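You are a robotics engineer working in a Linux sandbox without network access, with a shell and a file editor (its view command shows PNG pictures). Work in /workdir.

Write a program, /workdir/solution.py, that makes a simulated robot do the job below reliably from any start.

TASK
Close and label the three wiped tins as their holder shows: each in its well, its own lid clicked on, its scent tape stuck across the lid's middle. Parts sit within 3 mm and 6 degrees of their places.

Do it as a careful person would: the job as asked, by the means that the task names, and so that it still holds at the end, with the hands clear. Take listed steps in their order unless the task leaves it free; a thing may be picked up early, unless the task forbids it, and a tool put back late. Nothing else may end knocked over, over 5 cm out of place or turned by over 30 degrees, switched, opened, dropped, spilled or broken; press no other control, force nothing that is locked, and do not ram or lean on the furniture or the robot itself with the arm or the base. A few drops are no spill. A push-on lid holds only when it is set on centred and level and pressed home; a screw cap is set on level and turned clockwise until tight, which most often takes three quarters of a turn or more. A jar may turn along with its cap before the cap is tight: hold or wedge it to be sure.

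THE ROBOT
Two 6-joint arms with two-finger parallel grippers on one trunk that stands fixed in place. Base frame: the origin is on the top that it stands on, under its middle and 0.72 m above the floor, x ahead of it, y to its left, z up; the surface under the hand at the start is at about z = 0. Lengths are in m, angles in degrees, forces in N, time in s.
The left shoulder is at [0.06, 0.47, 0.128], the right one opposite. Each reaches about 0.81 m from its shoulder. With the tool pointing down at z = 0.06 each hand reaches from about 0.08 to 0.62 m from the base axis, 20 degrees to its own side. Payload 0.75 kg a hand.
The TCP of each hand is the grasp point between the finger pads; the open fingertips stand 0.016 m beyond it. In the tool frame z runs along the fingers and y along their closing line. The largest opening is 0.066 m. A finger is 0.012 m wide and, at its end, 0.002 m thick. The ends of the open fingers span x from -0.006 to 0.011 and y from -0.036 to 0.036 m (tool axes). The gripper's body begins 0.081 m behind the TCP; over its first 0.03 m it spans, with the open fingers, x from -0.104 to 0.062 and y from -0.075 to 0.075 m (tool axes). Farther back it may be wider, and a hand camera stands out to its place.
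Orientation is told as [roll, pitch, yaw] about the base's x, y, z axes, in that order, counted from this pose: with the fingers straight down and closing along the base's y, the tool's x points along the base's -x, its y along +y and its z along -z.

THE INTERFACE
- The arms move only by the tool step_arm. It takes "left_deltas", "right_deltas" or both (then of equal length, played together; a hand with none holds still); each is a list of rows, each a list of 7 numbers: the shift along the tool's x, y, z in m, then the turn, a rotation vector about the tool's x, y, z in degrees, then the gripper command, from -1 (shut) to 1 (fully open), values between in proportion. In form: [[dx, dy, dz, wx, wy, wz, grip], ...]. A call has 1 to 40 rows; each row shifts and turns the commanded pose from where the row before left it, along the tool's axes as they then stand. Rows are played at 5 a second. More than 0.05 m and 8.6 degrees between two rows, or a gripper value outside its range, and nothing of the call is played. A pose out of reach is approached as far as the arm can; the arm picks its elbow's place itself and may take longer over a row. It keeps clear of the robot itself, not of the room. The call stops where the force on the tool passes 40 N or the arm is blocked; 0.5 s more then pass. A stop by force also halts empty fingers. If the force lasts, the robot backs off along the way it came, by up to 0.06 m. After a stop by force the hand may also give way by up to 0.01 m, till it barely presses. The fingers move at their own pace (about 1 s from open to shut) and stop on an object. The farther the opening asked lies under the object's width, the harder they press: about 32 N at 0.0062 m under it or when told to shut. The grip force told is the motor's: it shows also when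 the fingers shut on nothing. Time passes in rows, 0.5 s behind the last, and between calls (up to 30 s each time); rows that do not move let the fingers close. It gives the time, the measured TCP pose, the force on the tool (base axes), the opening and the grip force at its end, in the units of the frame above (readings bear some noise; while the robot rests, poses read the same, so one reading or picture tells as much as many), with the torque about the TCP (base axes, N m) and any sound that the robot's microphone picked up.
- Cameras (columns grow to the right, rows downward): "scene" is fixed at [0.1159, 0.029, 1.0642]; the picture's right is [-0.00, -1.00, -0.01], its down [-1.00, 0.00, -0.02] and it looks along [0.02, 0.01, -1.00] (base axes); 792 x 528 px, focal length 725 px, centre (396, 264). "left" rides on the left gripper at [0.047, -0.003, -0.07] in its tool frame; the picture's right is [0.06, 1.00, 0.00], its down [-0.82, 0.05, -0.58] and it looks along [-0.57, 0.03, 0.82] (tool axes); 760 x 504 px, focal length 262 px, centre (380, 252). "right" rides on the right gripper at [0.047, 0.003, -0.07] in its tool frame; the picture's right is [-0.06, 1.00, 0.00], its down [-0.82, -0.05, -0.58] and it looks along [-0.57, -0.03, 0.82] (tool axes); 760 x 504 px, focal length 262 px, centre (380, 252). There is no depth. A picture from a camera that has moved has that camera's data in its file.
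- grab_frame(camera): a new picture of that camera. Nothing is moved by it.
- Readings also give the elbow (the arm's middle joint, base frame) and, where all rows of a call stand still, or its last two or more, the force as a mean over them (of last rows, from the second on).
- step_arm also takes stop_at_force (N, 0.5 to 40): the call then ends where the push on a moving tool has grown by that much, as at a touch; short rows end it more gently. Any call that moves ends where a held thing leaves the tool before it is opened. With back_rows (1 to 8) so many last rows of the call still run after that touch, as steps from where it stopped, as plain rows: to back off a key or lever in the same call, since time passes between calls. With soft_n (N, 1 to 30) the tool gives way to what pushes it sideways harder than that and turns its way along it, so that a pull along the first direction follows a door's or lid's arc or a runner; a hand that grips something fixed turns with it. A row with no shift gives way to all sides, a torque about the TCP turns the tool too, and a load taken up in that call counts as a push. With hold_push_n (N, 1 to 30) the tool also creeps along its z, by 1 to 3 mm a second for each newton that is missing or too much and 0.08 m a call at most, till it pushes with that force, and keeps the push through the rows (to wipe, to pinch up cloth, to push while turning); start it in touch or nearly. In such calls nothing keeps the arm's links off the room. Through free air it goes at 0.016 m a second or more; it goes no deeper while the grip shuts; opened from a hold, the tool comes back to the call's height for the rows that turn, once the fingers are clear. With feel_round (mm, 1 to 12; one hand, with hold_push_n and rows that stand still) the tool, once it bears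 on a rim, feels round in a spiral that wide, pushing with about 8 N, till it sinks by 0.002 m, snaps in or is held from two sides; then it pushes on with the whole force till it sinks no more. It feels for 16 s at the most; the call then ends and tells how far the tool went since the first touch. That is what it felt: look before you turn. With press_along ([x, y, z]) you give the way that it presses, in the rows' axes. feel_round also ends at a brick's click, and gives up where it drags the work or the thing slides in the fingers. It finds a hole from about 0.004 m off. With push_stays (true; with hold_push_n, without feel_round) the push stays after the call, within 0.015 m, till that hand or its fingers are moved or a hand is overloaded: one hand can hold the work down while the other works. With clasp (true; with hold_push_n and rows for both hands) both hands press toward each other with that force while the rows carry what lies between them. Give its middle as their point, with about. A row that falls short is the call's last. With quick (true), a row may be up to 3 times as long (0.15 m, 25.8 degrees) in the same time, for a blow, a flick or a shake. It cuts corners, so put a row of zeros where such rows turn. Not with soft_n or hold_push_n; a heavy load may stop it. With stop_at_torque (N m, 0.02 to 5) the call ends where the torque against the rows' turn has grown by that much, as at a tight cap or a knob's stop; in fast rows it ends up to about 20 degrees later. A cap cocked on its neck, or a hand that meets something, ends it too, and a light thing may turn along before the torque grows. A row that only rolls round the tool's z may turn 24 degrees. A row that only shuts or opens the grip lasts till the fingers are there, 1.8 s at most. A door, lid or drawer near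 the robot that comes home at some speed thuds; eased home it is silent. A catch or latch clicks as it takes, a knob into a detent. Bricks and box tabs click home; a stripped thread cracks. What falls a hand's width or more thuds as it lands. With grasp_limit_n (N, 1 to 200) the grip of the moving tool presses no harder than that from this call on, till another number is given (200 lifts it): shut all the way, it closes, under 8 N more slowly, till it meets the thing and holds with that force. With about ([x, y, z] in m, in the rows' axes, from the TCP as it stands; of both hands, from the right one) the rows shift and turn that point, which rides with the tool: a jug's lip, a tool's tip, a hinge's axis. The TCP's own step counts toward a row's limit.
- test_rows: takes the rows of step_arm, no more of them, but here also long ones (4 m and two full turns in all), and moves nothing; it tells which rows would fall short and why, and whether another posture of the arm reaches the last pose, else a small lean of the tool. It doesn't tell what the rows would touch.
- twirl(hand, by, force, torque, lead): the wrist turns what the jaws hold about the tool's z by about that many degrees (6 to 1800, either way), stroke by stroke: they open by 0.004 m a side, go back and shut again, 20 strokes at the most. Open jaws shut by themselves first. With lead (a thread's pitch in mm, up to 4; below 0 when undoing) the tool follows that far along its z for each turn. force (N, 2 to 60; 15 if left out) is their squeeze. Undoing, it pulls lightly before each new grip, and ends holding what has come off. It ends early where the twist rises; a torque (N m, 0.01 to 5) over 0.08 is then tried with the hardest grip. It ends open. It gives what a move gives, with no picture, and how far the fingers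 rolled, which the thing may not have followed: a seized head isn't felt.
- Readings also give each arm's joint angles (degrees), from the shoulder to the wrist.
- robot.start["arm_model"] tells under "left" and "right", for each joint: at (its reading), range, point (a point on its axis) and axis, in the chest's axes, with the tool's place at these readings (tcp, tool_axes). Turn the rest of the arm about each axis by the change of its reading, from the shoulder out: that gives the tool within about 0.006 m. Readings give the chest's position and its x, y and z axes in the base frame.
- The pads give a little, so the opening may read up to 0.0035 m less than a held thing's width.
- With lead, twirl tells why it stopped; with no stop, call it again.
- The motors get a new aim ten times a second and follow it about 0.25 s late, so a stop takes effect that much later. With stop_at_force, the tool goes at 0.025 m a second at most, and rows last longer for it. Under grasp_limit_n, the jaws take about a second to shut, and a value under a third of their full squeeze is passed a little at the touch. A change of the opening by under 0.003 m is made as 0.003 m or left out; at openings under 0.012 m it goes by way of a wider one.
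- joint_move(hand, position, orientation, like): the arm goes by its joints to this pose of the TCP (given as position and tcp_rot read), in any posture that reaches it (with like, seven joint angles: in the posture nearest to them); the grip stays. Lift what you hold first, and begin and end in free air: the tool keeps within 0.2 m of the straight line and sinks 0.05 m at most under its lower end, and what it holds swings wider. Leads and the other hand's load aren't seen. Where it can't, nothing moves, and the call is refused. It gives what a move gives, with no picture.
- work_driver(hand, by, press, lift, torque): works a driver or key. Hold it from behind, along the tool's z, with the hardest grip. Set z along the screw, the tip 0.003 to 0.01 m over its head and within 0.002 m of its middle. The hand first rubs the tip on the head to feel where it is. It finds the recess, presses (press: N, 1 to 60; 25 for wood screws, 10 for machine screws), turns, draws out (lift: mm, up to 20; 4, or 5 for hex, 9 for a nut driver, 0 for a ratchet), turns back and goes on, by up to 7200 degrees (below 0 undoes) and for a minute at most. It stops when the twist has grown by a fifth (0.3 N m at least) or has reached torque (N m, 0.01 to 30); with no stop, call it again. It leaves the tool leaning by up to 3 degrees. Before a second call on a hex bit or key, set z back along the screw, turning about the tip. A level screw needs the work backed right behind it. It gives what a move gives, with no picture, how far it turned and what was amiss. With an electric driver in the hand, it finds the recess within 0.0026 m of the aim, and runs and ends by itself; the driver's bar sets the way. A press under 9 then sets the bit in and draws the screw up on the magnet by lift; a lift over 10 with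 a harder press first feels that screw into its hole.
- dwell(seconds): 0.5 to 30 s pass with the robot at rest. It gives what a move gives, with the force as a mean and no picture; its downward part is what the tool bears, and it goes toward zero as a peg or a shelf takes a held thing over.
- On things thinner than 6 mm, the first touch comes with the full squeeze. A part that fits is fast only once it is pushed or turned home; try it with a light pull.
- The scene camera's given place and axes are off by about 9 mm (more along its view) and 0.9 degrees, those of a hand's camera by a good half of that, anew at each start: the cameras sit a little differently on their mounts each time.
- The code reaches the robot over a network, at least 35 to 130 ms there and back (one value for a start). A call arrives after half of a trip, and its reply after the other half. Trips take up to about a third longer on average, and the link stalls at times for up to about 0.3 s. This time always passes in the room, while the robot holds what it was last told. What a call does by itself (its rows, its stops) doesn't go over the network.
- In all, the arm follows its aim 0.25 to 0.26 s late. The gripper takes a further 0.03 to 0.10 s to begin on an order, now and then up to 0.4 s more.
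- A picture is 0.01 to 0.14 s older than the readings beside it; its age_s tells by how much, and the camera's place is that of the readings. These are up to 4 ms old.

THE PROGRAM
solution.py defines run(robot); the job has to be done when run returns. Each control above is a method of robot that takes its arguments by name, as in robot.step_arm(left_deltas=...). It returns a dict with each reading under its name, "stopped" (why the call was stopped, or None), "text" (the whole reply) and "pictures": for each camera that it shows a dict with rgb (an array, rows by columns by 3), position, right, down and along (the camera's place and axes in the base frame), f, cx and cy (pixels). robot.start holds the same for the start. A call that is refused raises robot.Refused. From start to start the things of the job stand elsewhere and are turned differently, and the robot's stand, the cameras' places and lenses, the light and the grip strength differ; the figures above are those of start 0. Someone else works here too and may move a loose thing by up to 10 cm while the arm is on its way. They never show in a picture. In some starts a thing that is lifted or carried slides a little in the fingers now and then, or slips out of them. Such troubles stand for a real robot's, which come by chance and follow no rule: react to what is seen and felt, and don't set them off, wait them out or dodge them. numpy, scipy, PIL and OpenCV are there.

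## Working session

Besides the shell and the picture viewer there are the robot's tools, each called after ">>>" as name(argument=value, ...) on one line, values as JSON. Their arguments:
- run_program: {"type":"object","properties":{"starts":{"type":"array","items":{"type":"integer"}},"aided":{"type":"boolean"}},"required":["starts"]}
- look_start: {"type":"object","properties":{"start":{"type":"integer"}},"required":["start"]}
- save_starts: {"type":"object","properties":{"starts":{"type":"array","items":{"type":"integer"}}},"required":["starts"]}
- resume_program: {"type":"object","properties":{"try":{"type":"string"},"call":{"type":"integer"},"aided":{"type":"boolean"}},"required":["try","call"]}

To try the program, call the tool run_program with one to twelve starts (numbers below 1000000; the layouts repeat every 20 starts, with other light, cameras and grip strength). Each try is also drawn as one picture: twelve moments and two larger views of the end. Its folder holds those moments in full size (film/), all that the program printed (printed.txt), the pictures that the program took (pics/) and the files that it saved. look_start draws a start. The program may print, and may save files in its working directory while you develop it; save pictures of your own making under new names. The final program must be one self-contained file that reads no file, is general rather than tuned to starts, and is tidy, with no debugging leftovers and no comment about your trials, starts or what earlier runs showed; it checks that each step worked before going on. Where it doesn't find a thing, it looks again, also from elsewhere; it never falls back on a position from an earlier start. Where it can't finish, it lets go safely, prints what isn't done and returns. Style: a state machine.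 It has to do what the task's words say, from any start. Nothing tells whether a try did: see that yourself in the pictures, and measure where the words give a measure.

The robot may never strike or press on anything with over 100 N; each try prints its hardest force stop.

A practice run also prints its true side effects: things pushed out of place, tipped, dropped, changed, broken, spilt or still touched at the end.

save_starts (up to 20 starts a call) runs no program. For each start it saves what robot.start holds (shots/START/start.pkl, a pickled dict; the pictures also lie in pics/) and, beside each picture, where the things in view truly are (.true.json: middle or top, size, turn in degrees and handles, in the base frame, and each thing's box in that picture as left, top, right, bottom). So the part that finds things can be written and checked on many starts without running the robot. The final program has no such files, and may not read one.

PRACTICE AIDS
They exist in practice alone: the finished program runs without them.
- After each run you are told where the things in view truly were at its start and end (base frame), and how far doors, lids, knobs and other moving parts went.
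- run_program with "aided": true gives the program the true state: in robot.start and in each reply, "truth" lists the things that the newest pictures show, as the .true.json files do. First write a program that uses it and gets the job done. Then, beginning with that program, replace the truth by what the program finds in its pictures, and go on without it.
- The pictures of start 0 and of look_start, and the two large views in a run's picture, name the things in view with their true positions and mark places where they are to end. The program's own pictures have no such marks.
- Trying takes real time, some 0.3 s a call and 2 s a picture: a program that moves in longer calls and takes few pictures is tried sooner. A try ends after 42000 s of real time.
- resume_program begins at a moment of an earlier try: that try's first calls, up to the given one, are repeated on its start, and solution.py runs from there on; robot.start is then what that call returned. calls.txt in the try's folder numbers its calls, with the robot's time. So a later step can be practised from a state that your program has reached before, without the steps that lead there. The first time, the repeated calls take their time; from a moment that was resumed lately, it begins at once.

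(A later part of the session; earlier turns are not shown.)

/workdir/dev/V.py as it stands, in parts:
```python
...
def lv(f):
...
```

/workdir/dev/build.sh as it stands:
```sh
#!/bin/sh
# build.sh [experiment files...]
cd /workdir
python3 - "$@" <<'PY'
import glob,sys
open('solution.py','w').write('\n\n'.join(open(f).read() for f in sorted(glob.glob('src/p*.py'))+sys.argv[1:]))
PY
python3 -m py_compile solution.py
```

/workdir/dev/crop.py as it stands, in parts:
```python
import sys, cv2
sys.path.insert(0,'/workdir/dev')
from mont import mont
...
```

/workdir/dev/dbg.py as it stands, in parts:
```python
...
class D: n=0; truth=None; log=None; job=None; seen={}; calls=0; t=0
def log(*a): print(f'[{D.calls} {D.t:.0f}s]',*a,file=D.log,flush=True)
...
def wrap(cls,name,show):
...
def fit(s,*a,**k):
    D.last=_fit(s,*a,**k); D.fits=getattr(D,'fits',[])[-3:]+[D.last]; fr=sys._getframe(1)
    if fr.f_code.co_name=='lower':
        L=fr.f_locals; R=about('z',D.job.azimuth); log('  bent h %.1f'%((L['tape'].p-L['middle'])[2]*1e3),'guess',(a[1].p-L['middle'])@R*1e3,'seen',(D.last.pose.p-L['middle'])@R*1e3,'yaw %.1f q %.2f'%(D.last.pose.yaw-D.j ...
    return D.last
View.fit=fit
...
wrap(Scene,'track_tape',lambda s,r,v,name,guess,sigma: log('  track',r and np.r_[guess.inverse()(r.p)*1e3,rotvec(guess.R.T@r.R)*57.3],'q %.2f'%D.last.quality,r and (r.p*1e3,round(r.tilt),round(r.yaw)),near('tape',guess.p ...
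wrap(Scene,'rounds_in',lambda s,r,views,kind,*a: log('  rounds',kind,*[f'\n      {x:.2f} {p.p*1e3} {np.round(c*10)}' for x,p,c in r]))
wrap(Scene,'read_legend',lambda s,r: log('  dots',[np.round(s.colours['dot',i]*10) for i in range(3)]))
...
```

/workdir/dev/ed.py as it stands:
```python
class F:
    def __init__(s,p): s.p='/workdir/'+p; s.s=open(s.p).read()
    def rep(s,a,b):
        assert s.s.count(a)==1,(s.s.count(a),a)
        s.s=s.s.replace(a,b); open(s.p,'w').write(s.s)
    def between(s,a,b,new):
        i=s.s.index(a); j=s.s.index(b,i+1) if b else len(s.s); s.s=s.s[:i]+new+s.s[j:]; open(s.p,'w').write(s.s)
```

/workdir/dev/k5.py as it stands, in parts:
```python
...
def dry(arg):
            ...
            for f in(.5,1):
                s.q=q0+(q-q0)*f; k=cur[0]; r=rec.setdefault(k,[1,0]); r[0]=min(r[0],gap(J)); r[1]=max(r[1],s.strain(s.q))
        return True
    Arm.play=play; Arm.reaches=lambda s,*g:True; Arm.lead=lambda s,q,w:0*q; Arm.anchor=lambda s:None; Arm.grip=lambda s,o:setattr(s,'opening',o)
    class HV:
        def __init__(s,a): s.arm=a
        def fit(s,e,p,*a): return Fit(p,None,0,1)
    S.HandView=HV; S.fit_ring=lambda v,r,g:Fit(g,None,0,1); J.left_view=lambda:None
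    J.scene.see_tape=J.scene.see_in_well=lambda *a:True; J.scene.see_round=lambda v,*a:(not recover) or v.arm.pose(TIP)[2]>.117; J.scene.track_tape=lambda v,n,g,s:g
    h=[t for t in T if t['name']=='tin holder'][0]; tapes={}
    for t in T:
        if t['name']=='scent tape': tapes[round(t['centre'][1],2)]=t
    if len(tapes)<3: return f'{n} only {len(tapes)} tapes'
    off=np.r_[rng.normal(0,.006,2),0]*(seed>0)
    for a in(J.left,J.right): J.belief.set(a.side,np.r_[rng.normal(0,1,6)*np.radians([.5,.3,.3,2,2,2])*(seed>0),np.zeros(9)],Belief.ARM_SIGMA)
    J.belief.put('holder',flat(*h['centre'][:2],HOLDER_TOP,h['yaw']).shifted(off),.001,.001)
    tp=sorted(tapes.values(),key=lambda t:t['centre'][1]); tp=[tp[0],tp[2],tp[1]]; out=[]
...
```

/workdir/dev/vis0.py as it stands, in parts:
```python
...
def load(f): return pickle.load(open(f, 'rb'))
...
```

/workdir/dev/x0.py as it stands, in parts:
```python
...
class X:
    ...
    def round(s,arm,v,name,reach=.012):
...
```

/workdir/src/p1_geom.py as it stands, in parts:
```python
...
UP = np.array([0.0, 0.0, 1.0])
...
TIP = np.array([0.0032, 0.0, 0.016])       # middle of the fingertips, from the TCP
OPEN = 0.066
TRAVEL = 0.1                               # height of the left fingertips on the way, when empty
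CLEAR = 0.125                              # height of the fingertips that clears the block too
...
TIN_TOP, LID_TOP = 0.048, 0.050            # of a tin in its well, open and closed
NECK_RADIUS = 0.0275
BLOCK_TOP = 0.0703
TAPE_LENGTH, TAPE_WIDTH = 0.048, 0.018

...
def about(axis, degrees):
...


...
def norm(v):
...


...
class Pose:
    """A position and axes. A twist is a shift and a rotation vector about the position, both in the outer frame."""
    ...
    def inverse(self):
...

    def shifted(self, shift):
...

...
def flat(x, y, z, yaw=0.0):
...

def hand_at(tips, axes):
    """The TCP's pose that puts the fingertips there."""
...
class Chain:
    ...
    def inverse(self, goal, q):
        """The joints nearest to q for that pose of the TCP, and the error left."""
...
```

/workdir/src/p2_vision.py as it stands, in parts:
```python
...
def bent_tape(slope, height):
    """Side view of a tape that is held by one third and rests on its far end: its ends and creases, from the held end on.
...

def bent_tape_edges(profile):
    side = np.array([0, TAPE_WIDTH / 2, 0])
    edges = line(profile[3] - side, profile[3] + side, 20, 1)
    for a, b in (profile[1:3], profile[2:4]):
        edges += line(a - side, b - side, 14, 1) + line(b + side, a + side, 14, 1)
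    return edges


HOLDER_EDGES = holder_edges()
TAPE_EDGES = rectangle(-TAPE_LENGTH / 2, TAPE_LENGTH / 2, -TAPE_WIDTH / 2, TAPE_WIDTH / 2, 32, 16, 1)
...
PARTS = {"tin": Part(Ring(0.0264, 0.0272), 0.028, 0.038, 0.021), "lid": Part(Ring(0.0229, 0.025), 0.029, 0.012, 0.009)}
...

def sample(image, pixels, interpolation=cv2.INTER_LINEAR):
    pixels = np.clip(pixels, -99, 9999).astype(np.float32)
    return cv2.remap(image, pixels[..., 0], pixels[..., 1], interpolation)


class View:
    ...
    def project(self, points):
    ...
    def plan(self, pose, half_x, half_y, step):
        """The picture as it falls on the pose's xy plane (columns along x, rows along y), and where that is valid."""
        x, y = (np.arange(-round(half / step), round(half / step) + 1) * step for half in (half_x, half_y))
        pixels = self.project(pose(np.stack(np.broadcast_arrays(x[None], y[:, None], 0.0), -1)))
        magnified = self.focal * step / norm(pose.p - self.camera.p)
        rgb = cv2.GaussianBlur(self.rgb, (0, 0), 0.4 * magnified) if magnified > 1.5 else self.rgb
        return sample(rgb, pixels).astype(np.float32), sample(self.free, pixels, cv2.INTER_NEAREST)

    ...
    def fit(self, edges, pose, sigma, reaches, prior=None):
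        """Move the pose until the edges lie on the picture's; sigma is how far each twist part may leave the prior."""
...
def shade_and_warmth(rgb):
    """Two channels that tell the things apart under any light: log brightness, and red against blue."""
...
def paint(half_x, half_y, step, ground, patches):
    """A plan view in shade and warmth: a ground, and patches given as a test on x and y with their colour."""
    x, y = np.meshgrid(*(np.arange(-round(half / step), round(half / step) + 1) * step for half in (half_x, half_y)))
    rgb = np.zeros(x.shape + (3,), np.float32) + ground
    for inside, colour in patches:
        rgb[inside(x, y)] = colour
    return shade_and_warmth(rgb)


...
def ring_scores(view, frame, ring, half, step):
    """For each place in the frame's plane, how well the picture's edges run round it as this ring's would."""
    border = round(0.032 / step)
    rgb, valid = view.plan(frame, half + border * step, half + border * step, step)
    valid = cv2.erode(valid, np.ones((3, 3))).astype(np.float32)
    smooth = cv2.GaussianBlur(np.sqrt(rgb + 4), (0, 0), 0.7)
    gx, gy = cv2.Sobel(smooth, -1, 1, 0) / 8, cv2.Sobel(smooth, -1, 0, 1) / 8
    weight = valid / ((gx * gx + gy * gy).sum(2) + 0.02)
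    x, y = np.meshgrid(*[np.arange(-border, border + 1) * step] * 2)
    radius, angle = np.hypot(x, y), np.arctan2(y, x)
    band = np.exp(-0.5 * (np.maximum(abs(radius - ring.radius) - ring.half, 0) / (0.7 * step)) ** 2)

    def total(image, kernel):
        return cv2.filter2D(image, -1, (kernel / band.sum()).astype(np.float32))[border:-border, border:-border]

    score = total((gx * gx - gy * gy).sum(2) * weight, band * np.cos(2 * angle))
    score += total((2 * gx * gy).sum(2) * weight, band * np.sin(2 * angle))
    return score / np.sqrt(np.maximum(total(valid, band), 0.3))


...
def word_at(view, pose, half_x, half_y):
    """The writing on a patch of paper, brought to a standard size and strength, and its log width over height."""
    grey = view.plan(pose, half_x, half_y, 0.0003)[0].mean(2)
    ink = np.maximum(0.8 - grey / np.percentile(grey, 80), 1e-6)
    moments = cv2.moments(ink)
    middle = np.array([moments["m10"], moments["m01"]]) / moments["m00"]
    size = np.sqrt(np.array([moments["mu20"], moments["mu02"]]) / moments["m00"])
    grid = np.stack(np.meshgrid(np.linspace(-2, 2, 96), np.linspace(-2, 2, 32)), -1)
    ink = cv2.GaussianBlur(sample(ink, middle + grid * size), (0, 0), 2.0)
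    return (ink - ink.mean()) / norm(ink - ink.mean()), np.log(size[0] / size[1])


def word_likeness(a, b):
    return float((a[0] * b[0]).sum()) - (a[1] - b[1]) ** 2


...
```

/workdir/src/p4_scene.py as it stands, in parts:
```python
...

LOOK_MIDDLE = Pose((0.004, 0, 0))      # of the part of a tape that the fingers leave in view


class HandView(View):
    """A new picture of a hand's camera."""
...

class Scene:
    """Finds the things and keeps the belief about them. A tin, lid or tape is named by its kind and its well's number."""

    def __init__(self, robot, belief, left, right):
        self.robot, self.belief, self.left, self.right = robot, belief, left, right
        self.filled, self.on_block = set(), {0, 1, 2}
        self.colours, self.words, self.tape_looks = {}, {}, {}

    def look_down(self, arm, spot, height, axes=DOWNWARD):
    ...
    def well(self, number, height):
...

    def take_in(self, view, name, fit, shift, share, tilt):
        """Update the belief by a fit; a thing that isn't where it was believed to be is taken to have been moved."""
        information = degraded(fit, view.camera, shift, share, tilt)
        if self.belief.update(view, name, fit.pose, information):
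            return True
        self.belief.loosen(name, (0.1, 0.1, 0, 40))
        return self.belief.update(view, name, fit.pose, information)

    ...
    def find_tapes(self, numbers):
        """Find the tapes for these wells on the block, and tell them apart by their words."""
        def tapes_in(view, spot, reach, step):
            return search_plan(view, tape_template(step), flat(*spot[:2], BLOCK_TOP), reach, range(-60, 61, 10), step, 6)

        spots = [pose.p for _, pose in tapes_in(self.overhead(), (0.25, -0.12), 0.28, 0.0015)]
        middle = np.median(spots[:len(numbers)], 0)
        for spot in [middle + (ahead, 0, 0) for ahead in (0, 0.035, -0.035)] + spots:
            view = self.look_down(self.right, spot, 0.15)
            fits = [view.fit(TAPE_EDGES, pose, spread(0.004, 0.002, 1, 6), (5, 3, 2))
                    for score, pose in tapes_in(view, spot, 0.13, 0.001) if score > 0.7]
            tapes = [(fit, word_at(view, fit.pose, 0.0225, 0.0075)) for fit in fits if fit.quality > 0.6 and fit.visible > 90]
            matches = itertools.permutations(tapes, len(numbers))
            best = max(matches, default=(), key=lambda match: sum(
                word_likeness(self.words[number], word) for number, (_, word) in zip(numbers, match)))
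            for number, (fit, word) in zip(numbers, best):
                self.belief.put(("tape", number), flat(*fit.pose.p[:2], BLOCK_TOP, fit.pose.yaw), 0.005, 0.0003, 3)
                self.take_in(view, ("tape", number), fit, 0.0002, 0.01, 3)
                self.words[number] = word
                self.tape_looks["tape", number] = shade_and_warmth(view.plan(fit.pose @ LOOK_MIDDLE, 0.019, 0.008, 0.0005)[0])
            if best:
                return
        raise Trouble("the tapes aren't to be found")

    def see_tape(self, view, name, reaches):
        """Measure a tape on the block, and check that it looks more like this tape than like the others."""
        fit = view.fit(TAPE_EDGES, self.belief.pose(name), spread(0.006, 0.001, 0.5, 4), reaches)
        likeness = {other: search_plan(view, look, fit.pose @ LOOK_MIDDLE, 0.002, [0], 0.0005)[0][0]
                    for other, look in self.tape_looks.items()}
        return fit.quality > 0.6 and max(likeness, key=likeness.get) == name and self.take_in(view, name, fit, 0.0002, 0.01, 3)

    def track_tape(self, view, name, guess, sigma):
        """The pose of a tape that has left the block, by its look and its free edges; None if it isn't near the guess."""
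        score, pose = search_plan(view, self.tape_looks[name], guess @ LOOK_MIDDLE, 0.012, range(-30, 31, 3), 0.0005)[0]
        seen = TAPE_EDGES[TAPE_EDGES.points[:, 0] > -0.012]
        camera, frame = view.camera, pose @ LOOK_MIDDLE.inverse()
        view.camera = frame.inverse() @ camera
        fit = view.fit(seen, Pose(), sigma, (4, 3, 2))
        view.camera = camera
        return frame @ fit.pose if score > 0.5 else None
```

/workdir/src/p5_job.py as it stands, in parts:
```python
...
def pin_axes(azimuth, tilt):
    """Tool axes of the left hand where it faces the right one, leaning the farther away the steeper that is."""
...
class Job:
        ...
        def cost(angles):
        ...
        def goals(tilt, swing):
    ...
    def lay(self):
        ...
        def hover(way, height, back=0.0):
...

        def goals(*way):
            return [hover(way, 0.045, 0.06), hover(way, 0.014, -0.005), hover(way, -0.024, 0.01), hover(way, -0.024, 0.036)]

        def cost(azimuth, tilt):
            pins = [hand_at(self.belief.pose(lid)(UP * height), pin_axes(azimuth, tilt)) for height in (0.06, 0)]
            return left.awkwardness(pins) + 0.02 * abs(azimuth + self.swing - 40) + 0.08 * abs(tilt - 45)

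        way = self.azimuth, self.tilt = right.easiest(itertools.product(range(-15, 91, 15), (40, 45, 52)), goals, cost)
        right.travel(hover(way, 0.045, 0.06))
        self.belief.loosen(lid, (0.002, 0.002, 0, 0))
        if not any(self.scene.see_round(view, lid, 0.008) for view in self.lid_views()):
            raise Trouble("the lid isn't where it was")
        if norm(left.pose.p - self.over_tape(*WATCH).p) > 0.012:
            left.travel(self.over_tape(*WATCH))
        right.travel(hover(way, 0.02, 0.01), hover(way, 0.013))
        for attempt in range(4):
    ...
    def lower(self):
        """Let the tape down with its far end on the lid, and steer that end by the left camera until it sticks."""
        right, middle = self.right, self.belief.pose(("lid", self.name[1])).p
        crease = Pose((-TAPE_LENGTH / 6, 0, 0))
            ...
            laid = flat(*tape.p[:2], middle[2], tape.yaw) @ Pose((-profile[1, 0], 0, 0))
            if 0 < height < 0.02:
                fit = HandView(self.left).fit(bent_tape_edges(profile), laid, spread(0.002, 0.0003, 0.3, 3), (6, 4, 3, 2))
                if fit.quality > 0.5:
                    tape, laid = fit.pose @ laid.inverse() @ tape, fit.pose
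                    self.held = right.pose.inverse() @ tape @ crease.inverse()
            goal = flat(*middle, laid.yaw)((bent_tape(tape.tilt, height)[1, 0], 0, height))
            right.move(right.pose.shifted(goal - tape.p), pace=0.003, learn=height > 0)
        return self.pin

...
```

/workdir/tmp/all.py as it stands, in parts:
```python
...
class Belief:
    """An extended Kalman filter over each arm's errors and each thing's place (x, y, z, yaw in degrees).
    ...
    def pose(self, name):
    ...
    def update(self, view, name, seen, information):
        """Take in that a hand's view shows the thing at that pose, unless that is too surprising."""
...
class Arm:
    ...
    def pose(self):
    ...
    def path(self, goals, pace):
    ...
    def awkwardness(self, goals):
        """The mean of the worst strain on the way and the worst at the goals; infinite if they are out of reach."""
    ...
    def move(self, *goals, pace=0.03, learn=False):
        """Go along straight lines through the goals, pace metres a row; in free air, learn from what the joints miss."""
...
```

```bash
cd /workdir && cp -r src dev/old/src_c5 && cat > /tmp/e.py <<'E'
import sys; sys.path.insert(0,'/workdir/dev')
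from ed import F
v=F('src/p2_vision.py')
v.between('def bent_tape_edges','HOLDER_EDGES =','')
s=F('src/p4_scene.py')
s.rep('''LOOK_MIDDLE = Pose((0.004, 0, 0))      # of the part of a tape that the fingers leave in view
''','''LOOK_MIDDLE = Pose((0.004, 0, 0))      # a tape's look is the plan view of the part that the fingers leave in sight
LOOK_HALF, LOOK_STEP = (0.019, 0.008), 0.0005
''')
s.rep('''                self.tape_looks["tape", number] = shade_and_warmth(view.plan(fit.pose @ LOOK_MIDDLE, 0.019, 0.008, 0.0005)[0])''',
'''                self.tape_looks["tape", number] = shade_and_warmth(view.plan(fit.pose @ LOOK_MIDDLE, *LOOK_HALF, LOOK_STEP)[0])''')
s.rep('0.002, [0], 0.0005)','0.002, [0], LOOK_STEP)')
s.rep('range(-30, 31, 3), 0.0005)','range(-30, 31, 3), LOOK_STEP)')
s.s+='''
    def track_bent_tape(self, view, name, profile, laid):
        """How far a tape that bends on the lid lies off its guessed pose; None if it isn't made out.

        This goes by the writing, since a glint in the lid's groove can pass for the tape's end.
        """
        x, y = grid(*LOOK_HALF, LOOK_STEP)
        along, creases = x + LOOK_MIDDLE.p[0], np.linspace(-TAPE_LENGTH / 2, TAPE_LENGTH / 2, 4)
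        free = along > creases[1] + 0.002
        points = np.dstack([np.interp(along, creases, profile[:, 0]), y, np.interp(along, creases, profile[:, 2])])[free]
        shifts = np.dstack(np.broadcast_arrays(*grid(0.0048, 0.0048, 0.0003), 0)).reshape(-1, 1, 3) @ laid.R.T
        seen = sample(shade_and_warmth(view.rgb.astype(np.float32))[..., 0], view.project(laid(points) + shifts))
        scores = standardised(seen) @ standardised(cv2.GaussianBlur(self.tape_looks[name], (0, 0), 1)[free, 0])
        return shifts[scores.argmax(), 0] if scores.max() > 0.6 else None
'''
s.rep('class Scene:','class Scene:')
v.rep('''def sample(image''','''def grid(half_x, half_y, step):
    """The x and the y of evenly spaced points round the origin."""
    return np.meshgrid(*(np.arange(-round(half / step), round(half / step) + 1) * step for half in (half_x, half_y)))


def standardised(rows):
    """Rows without their mean and of unit length, so that their products are correlations."""
    rows = rows - rows.mean(-1, keepdims=True)
    return rows / (np.linalg.norm(rows, axis=-1, keepdims=True) + 1e-9)


def sample(image''')
v.rep('''        x, y = (np.arange(-round(half / step), round(half / step) + 1) * step for half in (half_x, half_y))
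        pixels = self.project(pose(np.stack(np.broadcast_arrays(x[None], y[:, None], 0.0), -1)))
''','''        x, y = grid(half_x, half_y, step)
        pixels = self.project(pose(np.dstack([x, y, 0 * x])))
''')
v.rep('''    x, y = np.meshgrid(*(np.arange(-round(half / step), round(half / step) + 1) * step for half in (half_x, half_y)))
''','''    x, y = grid(half_x, half_y, step)
''')
v.rep('''    x, y = np.meshgrid(*[np.arange(-border, border + 1) * step] * 2)
''','''    x, y = grid(border * step, border * step, step)
''')
v.rep('''    grid = np.stack(np.meshgrid(np.linspace(-2, 2, 96), np.linspace(-2, 2, 32)), -1)
    ink = cv2.GaussianBlur(sample(ink, middle + grid * size), (0, 0), 2.0)
    return (ink - ink.mean()) / norm(ink - ink.mean()), np.log(size[0] / size[1])
''','''    standard = np.dstack(np.meshgrid(np.linspace(-2, 2, 96), np.linspace(-2, 2, 32)))
    ink = cv2.GaussianBlur(sample(ink, middle + standard * size), (0, 0), 2.0)
    return standardised(ink.ravel()), np.log(size[0] / size[1])
''')
v.rep('float((a[0] * b[0]).sum())','float(a[0] @ b[0])')
j=F('src/p5_job.py')
j.between('''            if 0 < height < 0.02:''','''            right.move(right.pose.shifted(goal''','''            if 0 < height < 0.02:
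                shift = self.scene.track_bent_tape(HandView(self.left), self.name, profile, laid)
                if shift is not None:
                    tape = tape.shifted(shift)
                    self.held = right.pose.inverse() @ tape @ crease.inverse()
            goal = flat(*middle, laid.yaw)((bent_tape(tape.tilt, height)[1, 0] - 0.0005, 0, height))
''')
j.between('''        def cost(azimuth, tilt):''','''        way = self.azimuth''','''        def cost(azimuth, tilt):
            pins = [hand_at(self.belief.pose(lid)(UP * height), pin_axes(azimuth, tilt)) for height in (0.06, 0)]
            gap = min(self.scene.clearance(hover((azimuth, tilt), -0.027, back)) for back in (0.005, 0.03))
            return (left.awkwardness(pins) + 600 * max(0.012 - gap, 0)
                    + 0.02 * abs(azimuth + self.swing - 40) + 0.08 * abs(tilt - 45))

''')
s.rep('''    def take_in(self''','''    def clearance(self, hand):
        """How far the body of a gripper at this pose stays from the lids and from the block under the tapes."""
        things = [(self.well(number, LID_TOP).p, PARTS["lid"].radius) for number in range(3)]
        things += [(self.belief.pose(("tape", number))((BLOCK_X, 0, 0)), 0.04) for number in range(3)]
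        return min(np.hypot(max(norm((point - top)[:2]) - radius, 0), max(point[2] - top[2], 0))
                   for point in hand(GRIPPER_BODY) for top, radius in things)

    def take_in(self''')
g=F('src/p1_geom.py')
g.rep('''BLOCK_TOP = 0.0703
''','''BLOCK_TOP, BLOCK_X = 0.0703, 0.027         # the block's middle lies that far along from a tape's
''')
g.rep('''OPEN = 0.066
''','''GRIPPER_BODY = [(x, side * y, z) for side in (-1, 1) for x, y, z in (      # corners of the rail, the motor and the camera
    (0.013, 0.075, -0.081), (-0.027, 0.075, -0.081), (-0.104, 0.025, -0.095), (0.062, 0.022, -0.07))]
OPEN = 0.066
''')
E
python3 /tmp/e.py && cd dev && cat > m26.py <<'E'
# body clearance at the end of lower against the z miss
from V import *
for d in sorted(sum((glob.glob(f'/workdir/runs/{r}_*') for r in sys.argv[1:]),[])):
    M=load(d+'/moves.pkl')
    for f in sorted(glob.glob(d+'/state_*_pin.pkl')):
        s=load(f); J=s['job']; c=s['calls']; m=[m for m in M if m[0]<=c and m[2]=='lower'][-1]
        v=lv(glob.glob(d+'/%03d_*.pkl'%(s['n']-1))[0]); B=Belief(); vars(B).update(s['belief']); sc=Scene(None,B,None,None); H=Pose(**v.d['other'])
        held=Pose(**J['held'][1])
        hv=flat(*B.pose(('lid',J['name'][1])).p,J['azimuth'])@Pose((.023-.005,0,-.027),about('y',J['tilt']+5))@Pose((-.024,0,0))@held.inverse()
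        print(d[-11:],J['name'][1],J['swing'],J['azimuth'],J['tilt'],'miss z %.1f'%(m[8][2]*1e3),'gap %.1f'%(sc.clearance(H)*1e3),'plan gap %.1f'%(sc.clearance(hv)*1e3),(hv.p-H.p)@about('z',J['azimuth'])*1e3)
E
python3 m26.py 035 037
```

```text
035_start10 0 0 30 45 miss z -2.5 gap 28.7 plan gap 26.8 [ 5.23 -1.01 -3.74]
035_start10 2 0 90 45 miss z -5.9 gap 44.8 plan gap 44.7 [ 3.89 -0.53 -7.05]
035_start12 0 0 90 52 miss z -1.0 gap 39.1 plan gap 39.3 [ 8.13 -0.73 -0.25]
035_start12 1 0 45 52 miss z -1.4 gap 63.3 plan gap 61.5 [ 8.54 -0.54 -0.6 ]
035_start12 2 0 45 45 miss z -1.8 gap 28.7 plan gap 24.3 [ 4.46 -2.94 -3.16]
/035_start5 0 0 60 40 miss z -2.4 gap 38.2 plan gap 30.9 [ 2.96 -0.65 -5.82]
/035_start5 1 0 60 45 miss z -1.1 gap 31.2 plan gap 28.2 [ 4.02 -1.85 -2.58]
/035_start5 2 0 45 45 miss z -1.6 gap 21.2 plan gap 18.4 [ 4.84 -0.22 -3.26]
/035_start6 0 0 75 45 miss z -1.9 gap 20.9 plan gap 19.5 [ 4.32  0.87 -3.36]
/035_start6 1 15 90 52 miss z -1.4 gap 47.0 plan gap 42.7 [ 6.86  0.14 -0.7 ]
/035_start8 0 0 90 52 miss z -1.1 gap 34.8 plan gap 35.1 [ 7.04  0.09 -0.29]
/035_start8 1 0 90 45 miss z -1.0 gap 34.9 plan gap 30.7 [ 5.32 -0.53 -2.07]
/035_start8 2 0 60 52 miss z -1.1 gap 37.4 plan gap 32.2 [ 8.4  -0.85 -0.21]
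/035_start9 0 0 90 45 miss z -1.6 gap 23.6 plan gap 19.8 [ 5.25 -0.96 -3.21]
/035_start9 1 0 45 52 miss z -2.3 gap 57.3 plan gap 56.9 [ 7.53 -2.88 -1.42]
/035_start9 2 0 90 52 miss z -1.0 gap 18.9 plan gap 20.0 [ 8.63 -0.96  0.14]
037_start10 0 0 30 45 miss z -3.8 gap 26.6 plan gap 20.7 [ 4.3  -2.43 -5.52]
037_start10 1 15 75 52 miss z -1.5 gap 52.0 plan gap 55.4 [ 7.18  0.06 -0.33]
037_start10 2 0 90 45 miss z -1.4 gap 55.4 plan gap 54.9 [ 4.76 -0.81 -3.07]
037_start11 0 0 90 45 miss z -0.8 gap 51.0 plan gap 59.1 [ 5.3   0.42 -2.15]
037_start11 1 0 90 45 miss z -1.5 gap 15.4 plan gap 20.6 [ 5.33 -0.64 -2.57]
037_start11 2 0 60 52 miss z -2.2 gap 47.8 plan gap 51.7 [ 7.31 -0.47 -1.83]
037_start13 0 0 90 52 miss z -1.9 gap 41.2 plan gap 39.7 [ 9.27 -1.27 -1.25]
037_start13 1 0 90 52 miss z -0.5 gap 20.7 plan gap 26.8 [ 8.49 -1.48  0.54]
037_start13 2 0 90 52 miss z -1.1 gap 17.5 plan gap 16.3 [ 7.27 -0.66 -0.37]
037_start17 0 0 90 45 miss z -0.5 gap 22.6 plan gap 19.2 [ 4.15 -1.45 -2.29]
037_start17 1 15 90 52 miss z -1.5 gap 19.8 plan gap 20.7 [ 7.55 -1.52 -0.69]
037_start17 2 0 90 45 miss z -2.2 gap 3.3 plan gap 0.0 [ 4.26 -0.31 -3.98]
037_start18 0 0 75 40 miss z -1.7 gap 10.8 plan gap 7.9 [ 2.37 -0.33 -5.13]
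037_start18 1 15 75 45 miss z -2.5 gap 37.9 plan gap 41.1 [ 4.56 -0.72 -3.78]
037_start18 2 30 90 45 miss z -10.6 gap 5.4 plan gap 0.0 [  1.9   -3.07 -11.8 ]
/037_start6 0 0 75 45 miss z -0.7 gap 20.3 plan gap 18.8 [ 4.36  0.33 -2.22]
/037_start6 1 15 90 52 miss z -0.9 gap 50.2 plan gap 45.6 [ 7.42  0.4  -0.33]
/037_start6 2 30 90 45 miss z -0.1 gap 6.2 plan gap 7.6 [ 5.55 -0.02 -1.38]
```

```bash
cd /workdir && cat > /tmp/e.py <<'E'
import sys; sys.path.insert(0,'/workdir/dev')
from ed import F
j=F('src/p5_job.py')
j.between('''            gap = min(self.scene''','''        way = self.azimuth''','''            crowding = max(0.012 - min(map(self.scene.clearance, goals(azimuth, tilt))), 0)
            return left.awkwardness(pins) + 600 * crowding + 0.02 * abs(azimuth + self.swing - 40) + 0.08 * abs(tilt - 45)

''')
d=F('dev/dbg.py')
d.between("    if fr.f_code.co_name=='lower':","    return D.last","")
d.rep("wrap(Scene,'rounds_in'","""wrap(Scene,'track_bent_tape',lambda s,r,v,name,prof,laid: log('  bent h %.1f'%(prof[1,2]*1e3),'guess',(laid.p-s.belief['lid',name[1]][:3])@laid.R*1e3,'shift',r if r is None else r@laid.R*1e3))
wrap(Scene,'rounds_in'""")
k=F('dev/k5.py')
k.rep("J.scene.track_tape=lambda v,n,g,s:g","J.scene.track_tape=lambda v,n,g,s:g; J.scene.track_bent_tape=lambda *a:None")
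E
python3 /tmp/e.py && cd dev && python3 k5.py 1 0 && cd .. && dev/build.sh dev/dbg.py
```

```text
 0 35/0>60/45 g12rel s0.4lay | 55/0>45/45 g14rel s0.0pee | 35/0>45/45 g13rel s0.0pee
 1 35/0>60/45 g18lay s0.3lay | 45/0>45/52 g12lay s0.0pee | 35/0>45/45 g13rel s0.0pee
 2 35/0>90/52 g12low s0.2lay | 55/0>90/52 g12low s3.8pee | 35/0>90/52 g9low s0.7lay
 3 35/0>90/52 g6lay s0.0lay | 35/0>90/52 g6lay s0.1lay | 35/0>45/45 g13lay s0.0pee
 4 35/0>90/52 g8lay s0.1rub | 55/0>90/52 g6lay s1.6pee | 35/0>45/45 g13lay s2.0lay
 5 35/0>60/40 g14rel s0.8lay | 55/0>60/45 g14rel s4.6pee | 55/0>45/45 g21rel s0.0pee
 6 55/0>75/45 g11lay s0.0pee | 55/0>60/52 g10lay s0.0pee | 55/0>45/52 g12lay s0.3pee
 7 35/0>90/52 g9lay s0.0pee | 55/0>90/52 g10lay s0.0pee | 35/0>45/45 g7rel s1.0rel
 8 35/0>75/52 g17lay s0.0pee | 35/0>90/52 g18lay s0.0pee | 35/0>45/45 g18rel s0.6lay
 9 35/0>90/45 g7rel s2.4lay | 55/0>90/52 g3lay s5.8pee | 55/0>90/52 g3lay s0.0pee
10 35/0>30/45 g9lay s0.0pee | 55/0>45/52 g4lay s0.0pee | 45/0>90/45 g10lay s1.8low
11 35/0>90/52 g10lay s10.0lay | 55/0>90/52 g13lay s3.8pee | 35/0>45/45 g25rel s0.6lay
12 35/0>90/45 g13rel s1.3lay | 55/0>90/52 g14rel s1.4pee | 35/0>90/52 g13low s0.3lay
13 35/0>90/52 g17lay s0.2lay | 55/0>90/52 g13lay s0.9rub | 45/0>60/52 g25lay s1.2rel
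14 35/0>90/45 g4lay s3.3lay | 55/0>90/52 g-1lay s4.3pee | 55/0>90/52 g0lay s0.1pee
15 35/0>60/45 g19lay s0.0pee | 55/0>45/45 g15lay s0.0pee | 35/0>45/45 g12lay s0.0pee
16 35/0>60/52 g15low s0.0pee | 45/0>45/52 g18low s0.0pee | 35/0>45/45 g22rel s0.3low
17 55/0>90/45 g6lay s7.5lay | 55/15>90/52 g4lay s15.2pee | 55/0>90/52 g2lay s9.9pee
18 55/0>75/40 g10rel s0.5lay | 55/15>75/45 g9lay s4.6lay | 55/30>90/52 g8lay s5.1lay
19 35/0>60/45 g10lay s0.0pee | 35/0>45/45 g7lay s0.0pee | 35/0>45/45 g6lay s0.0pee
```

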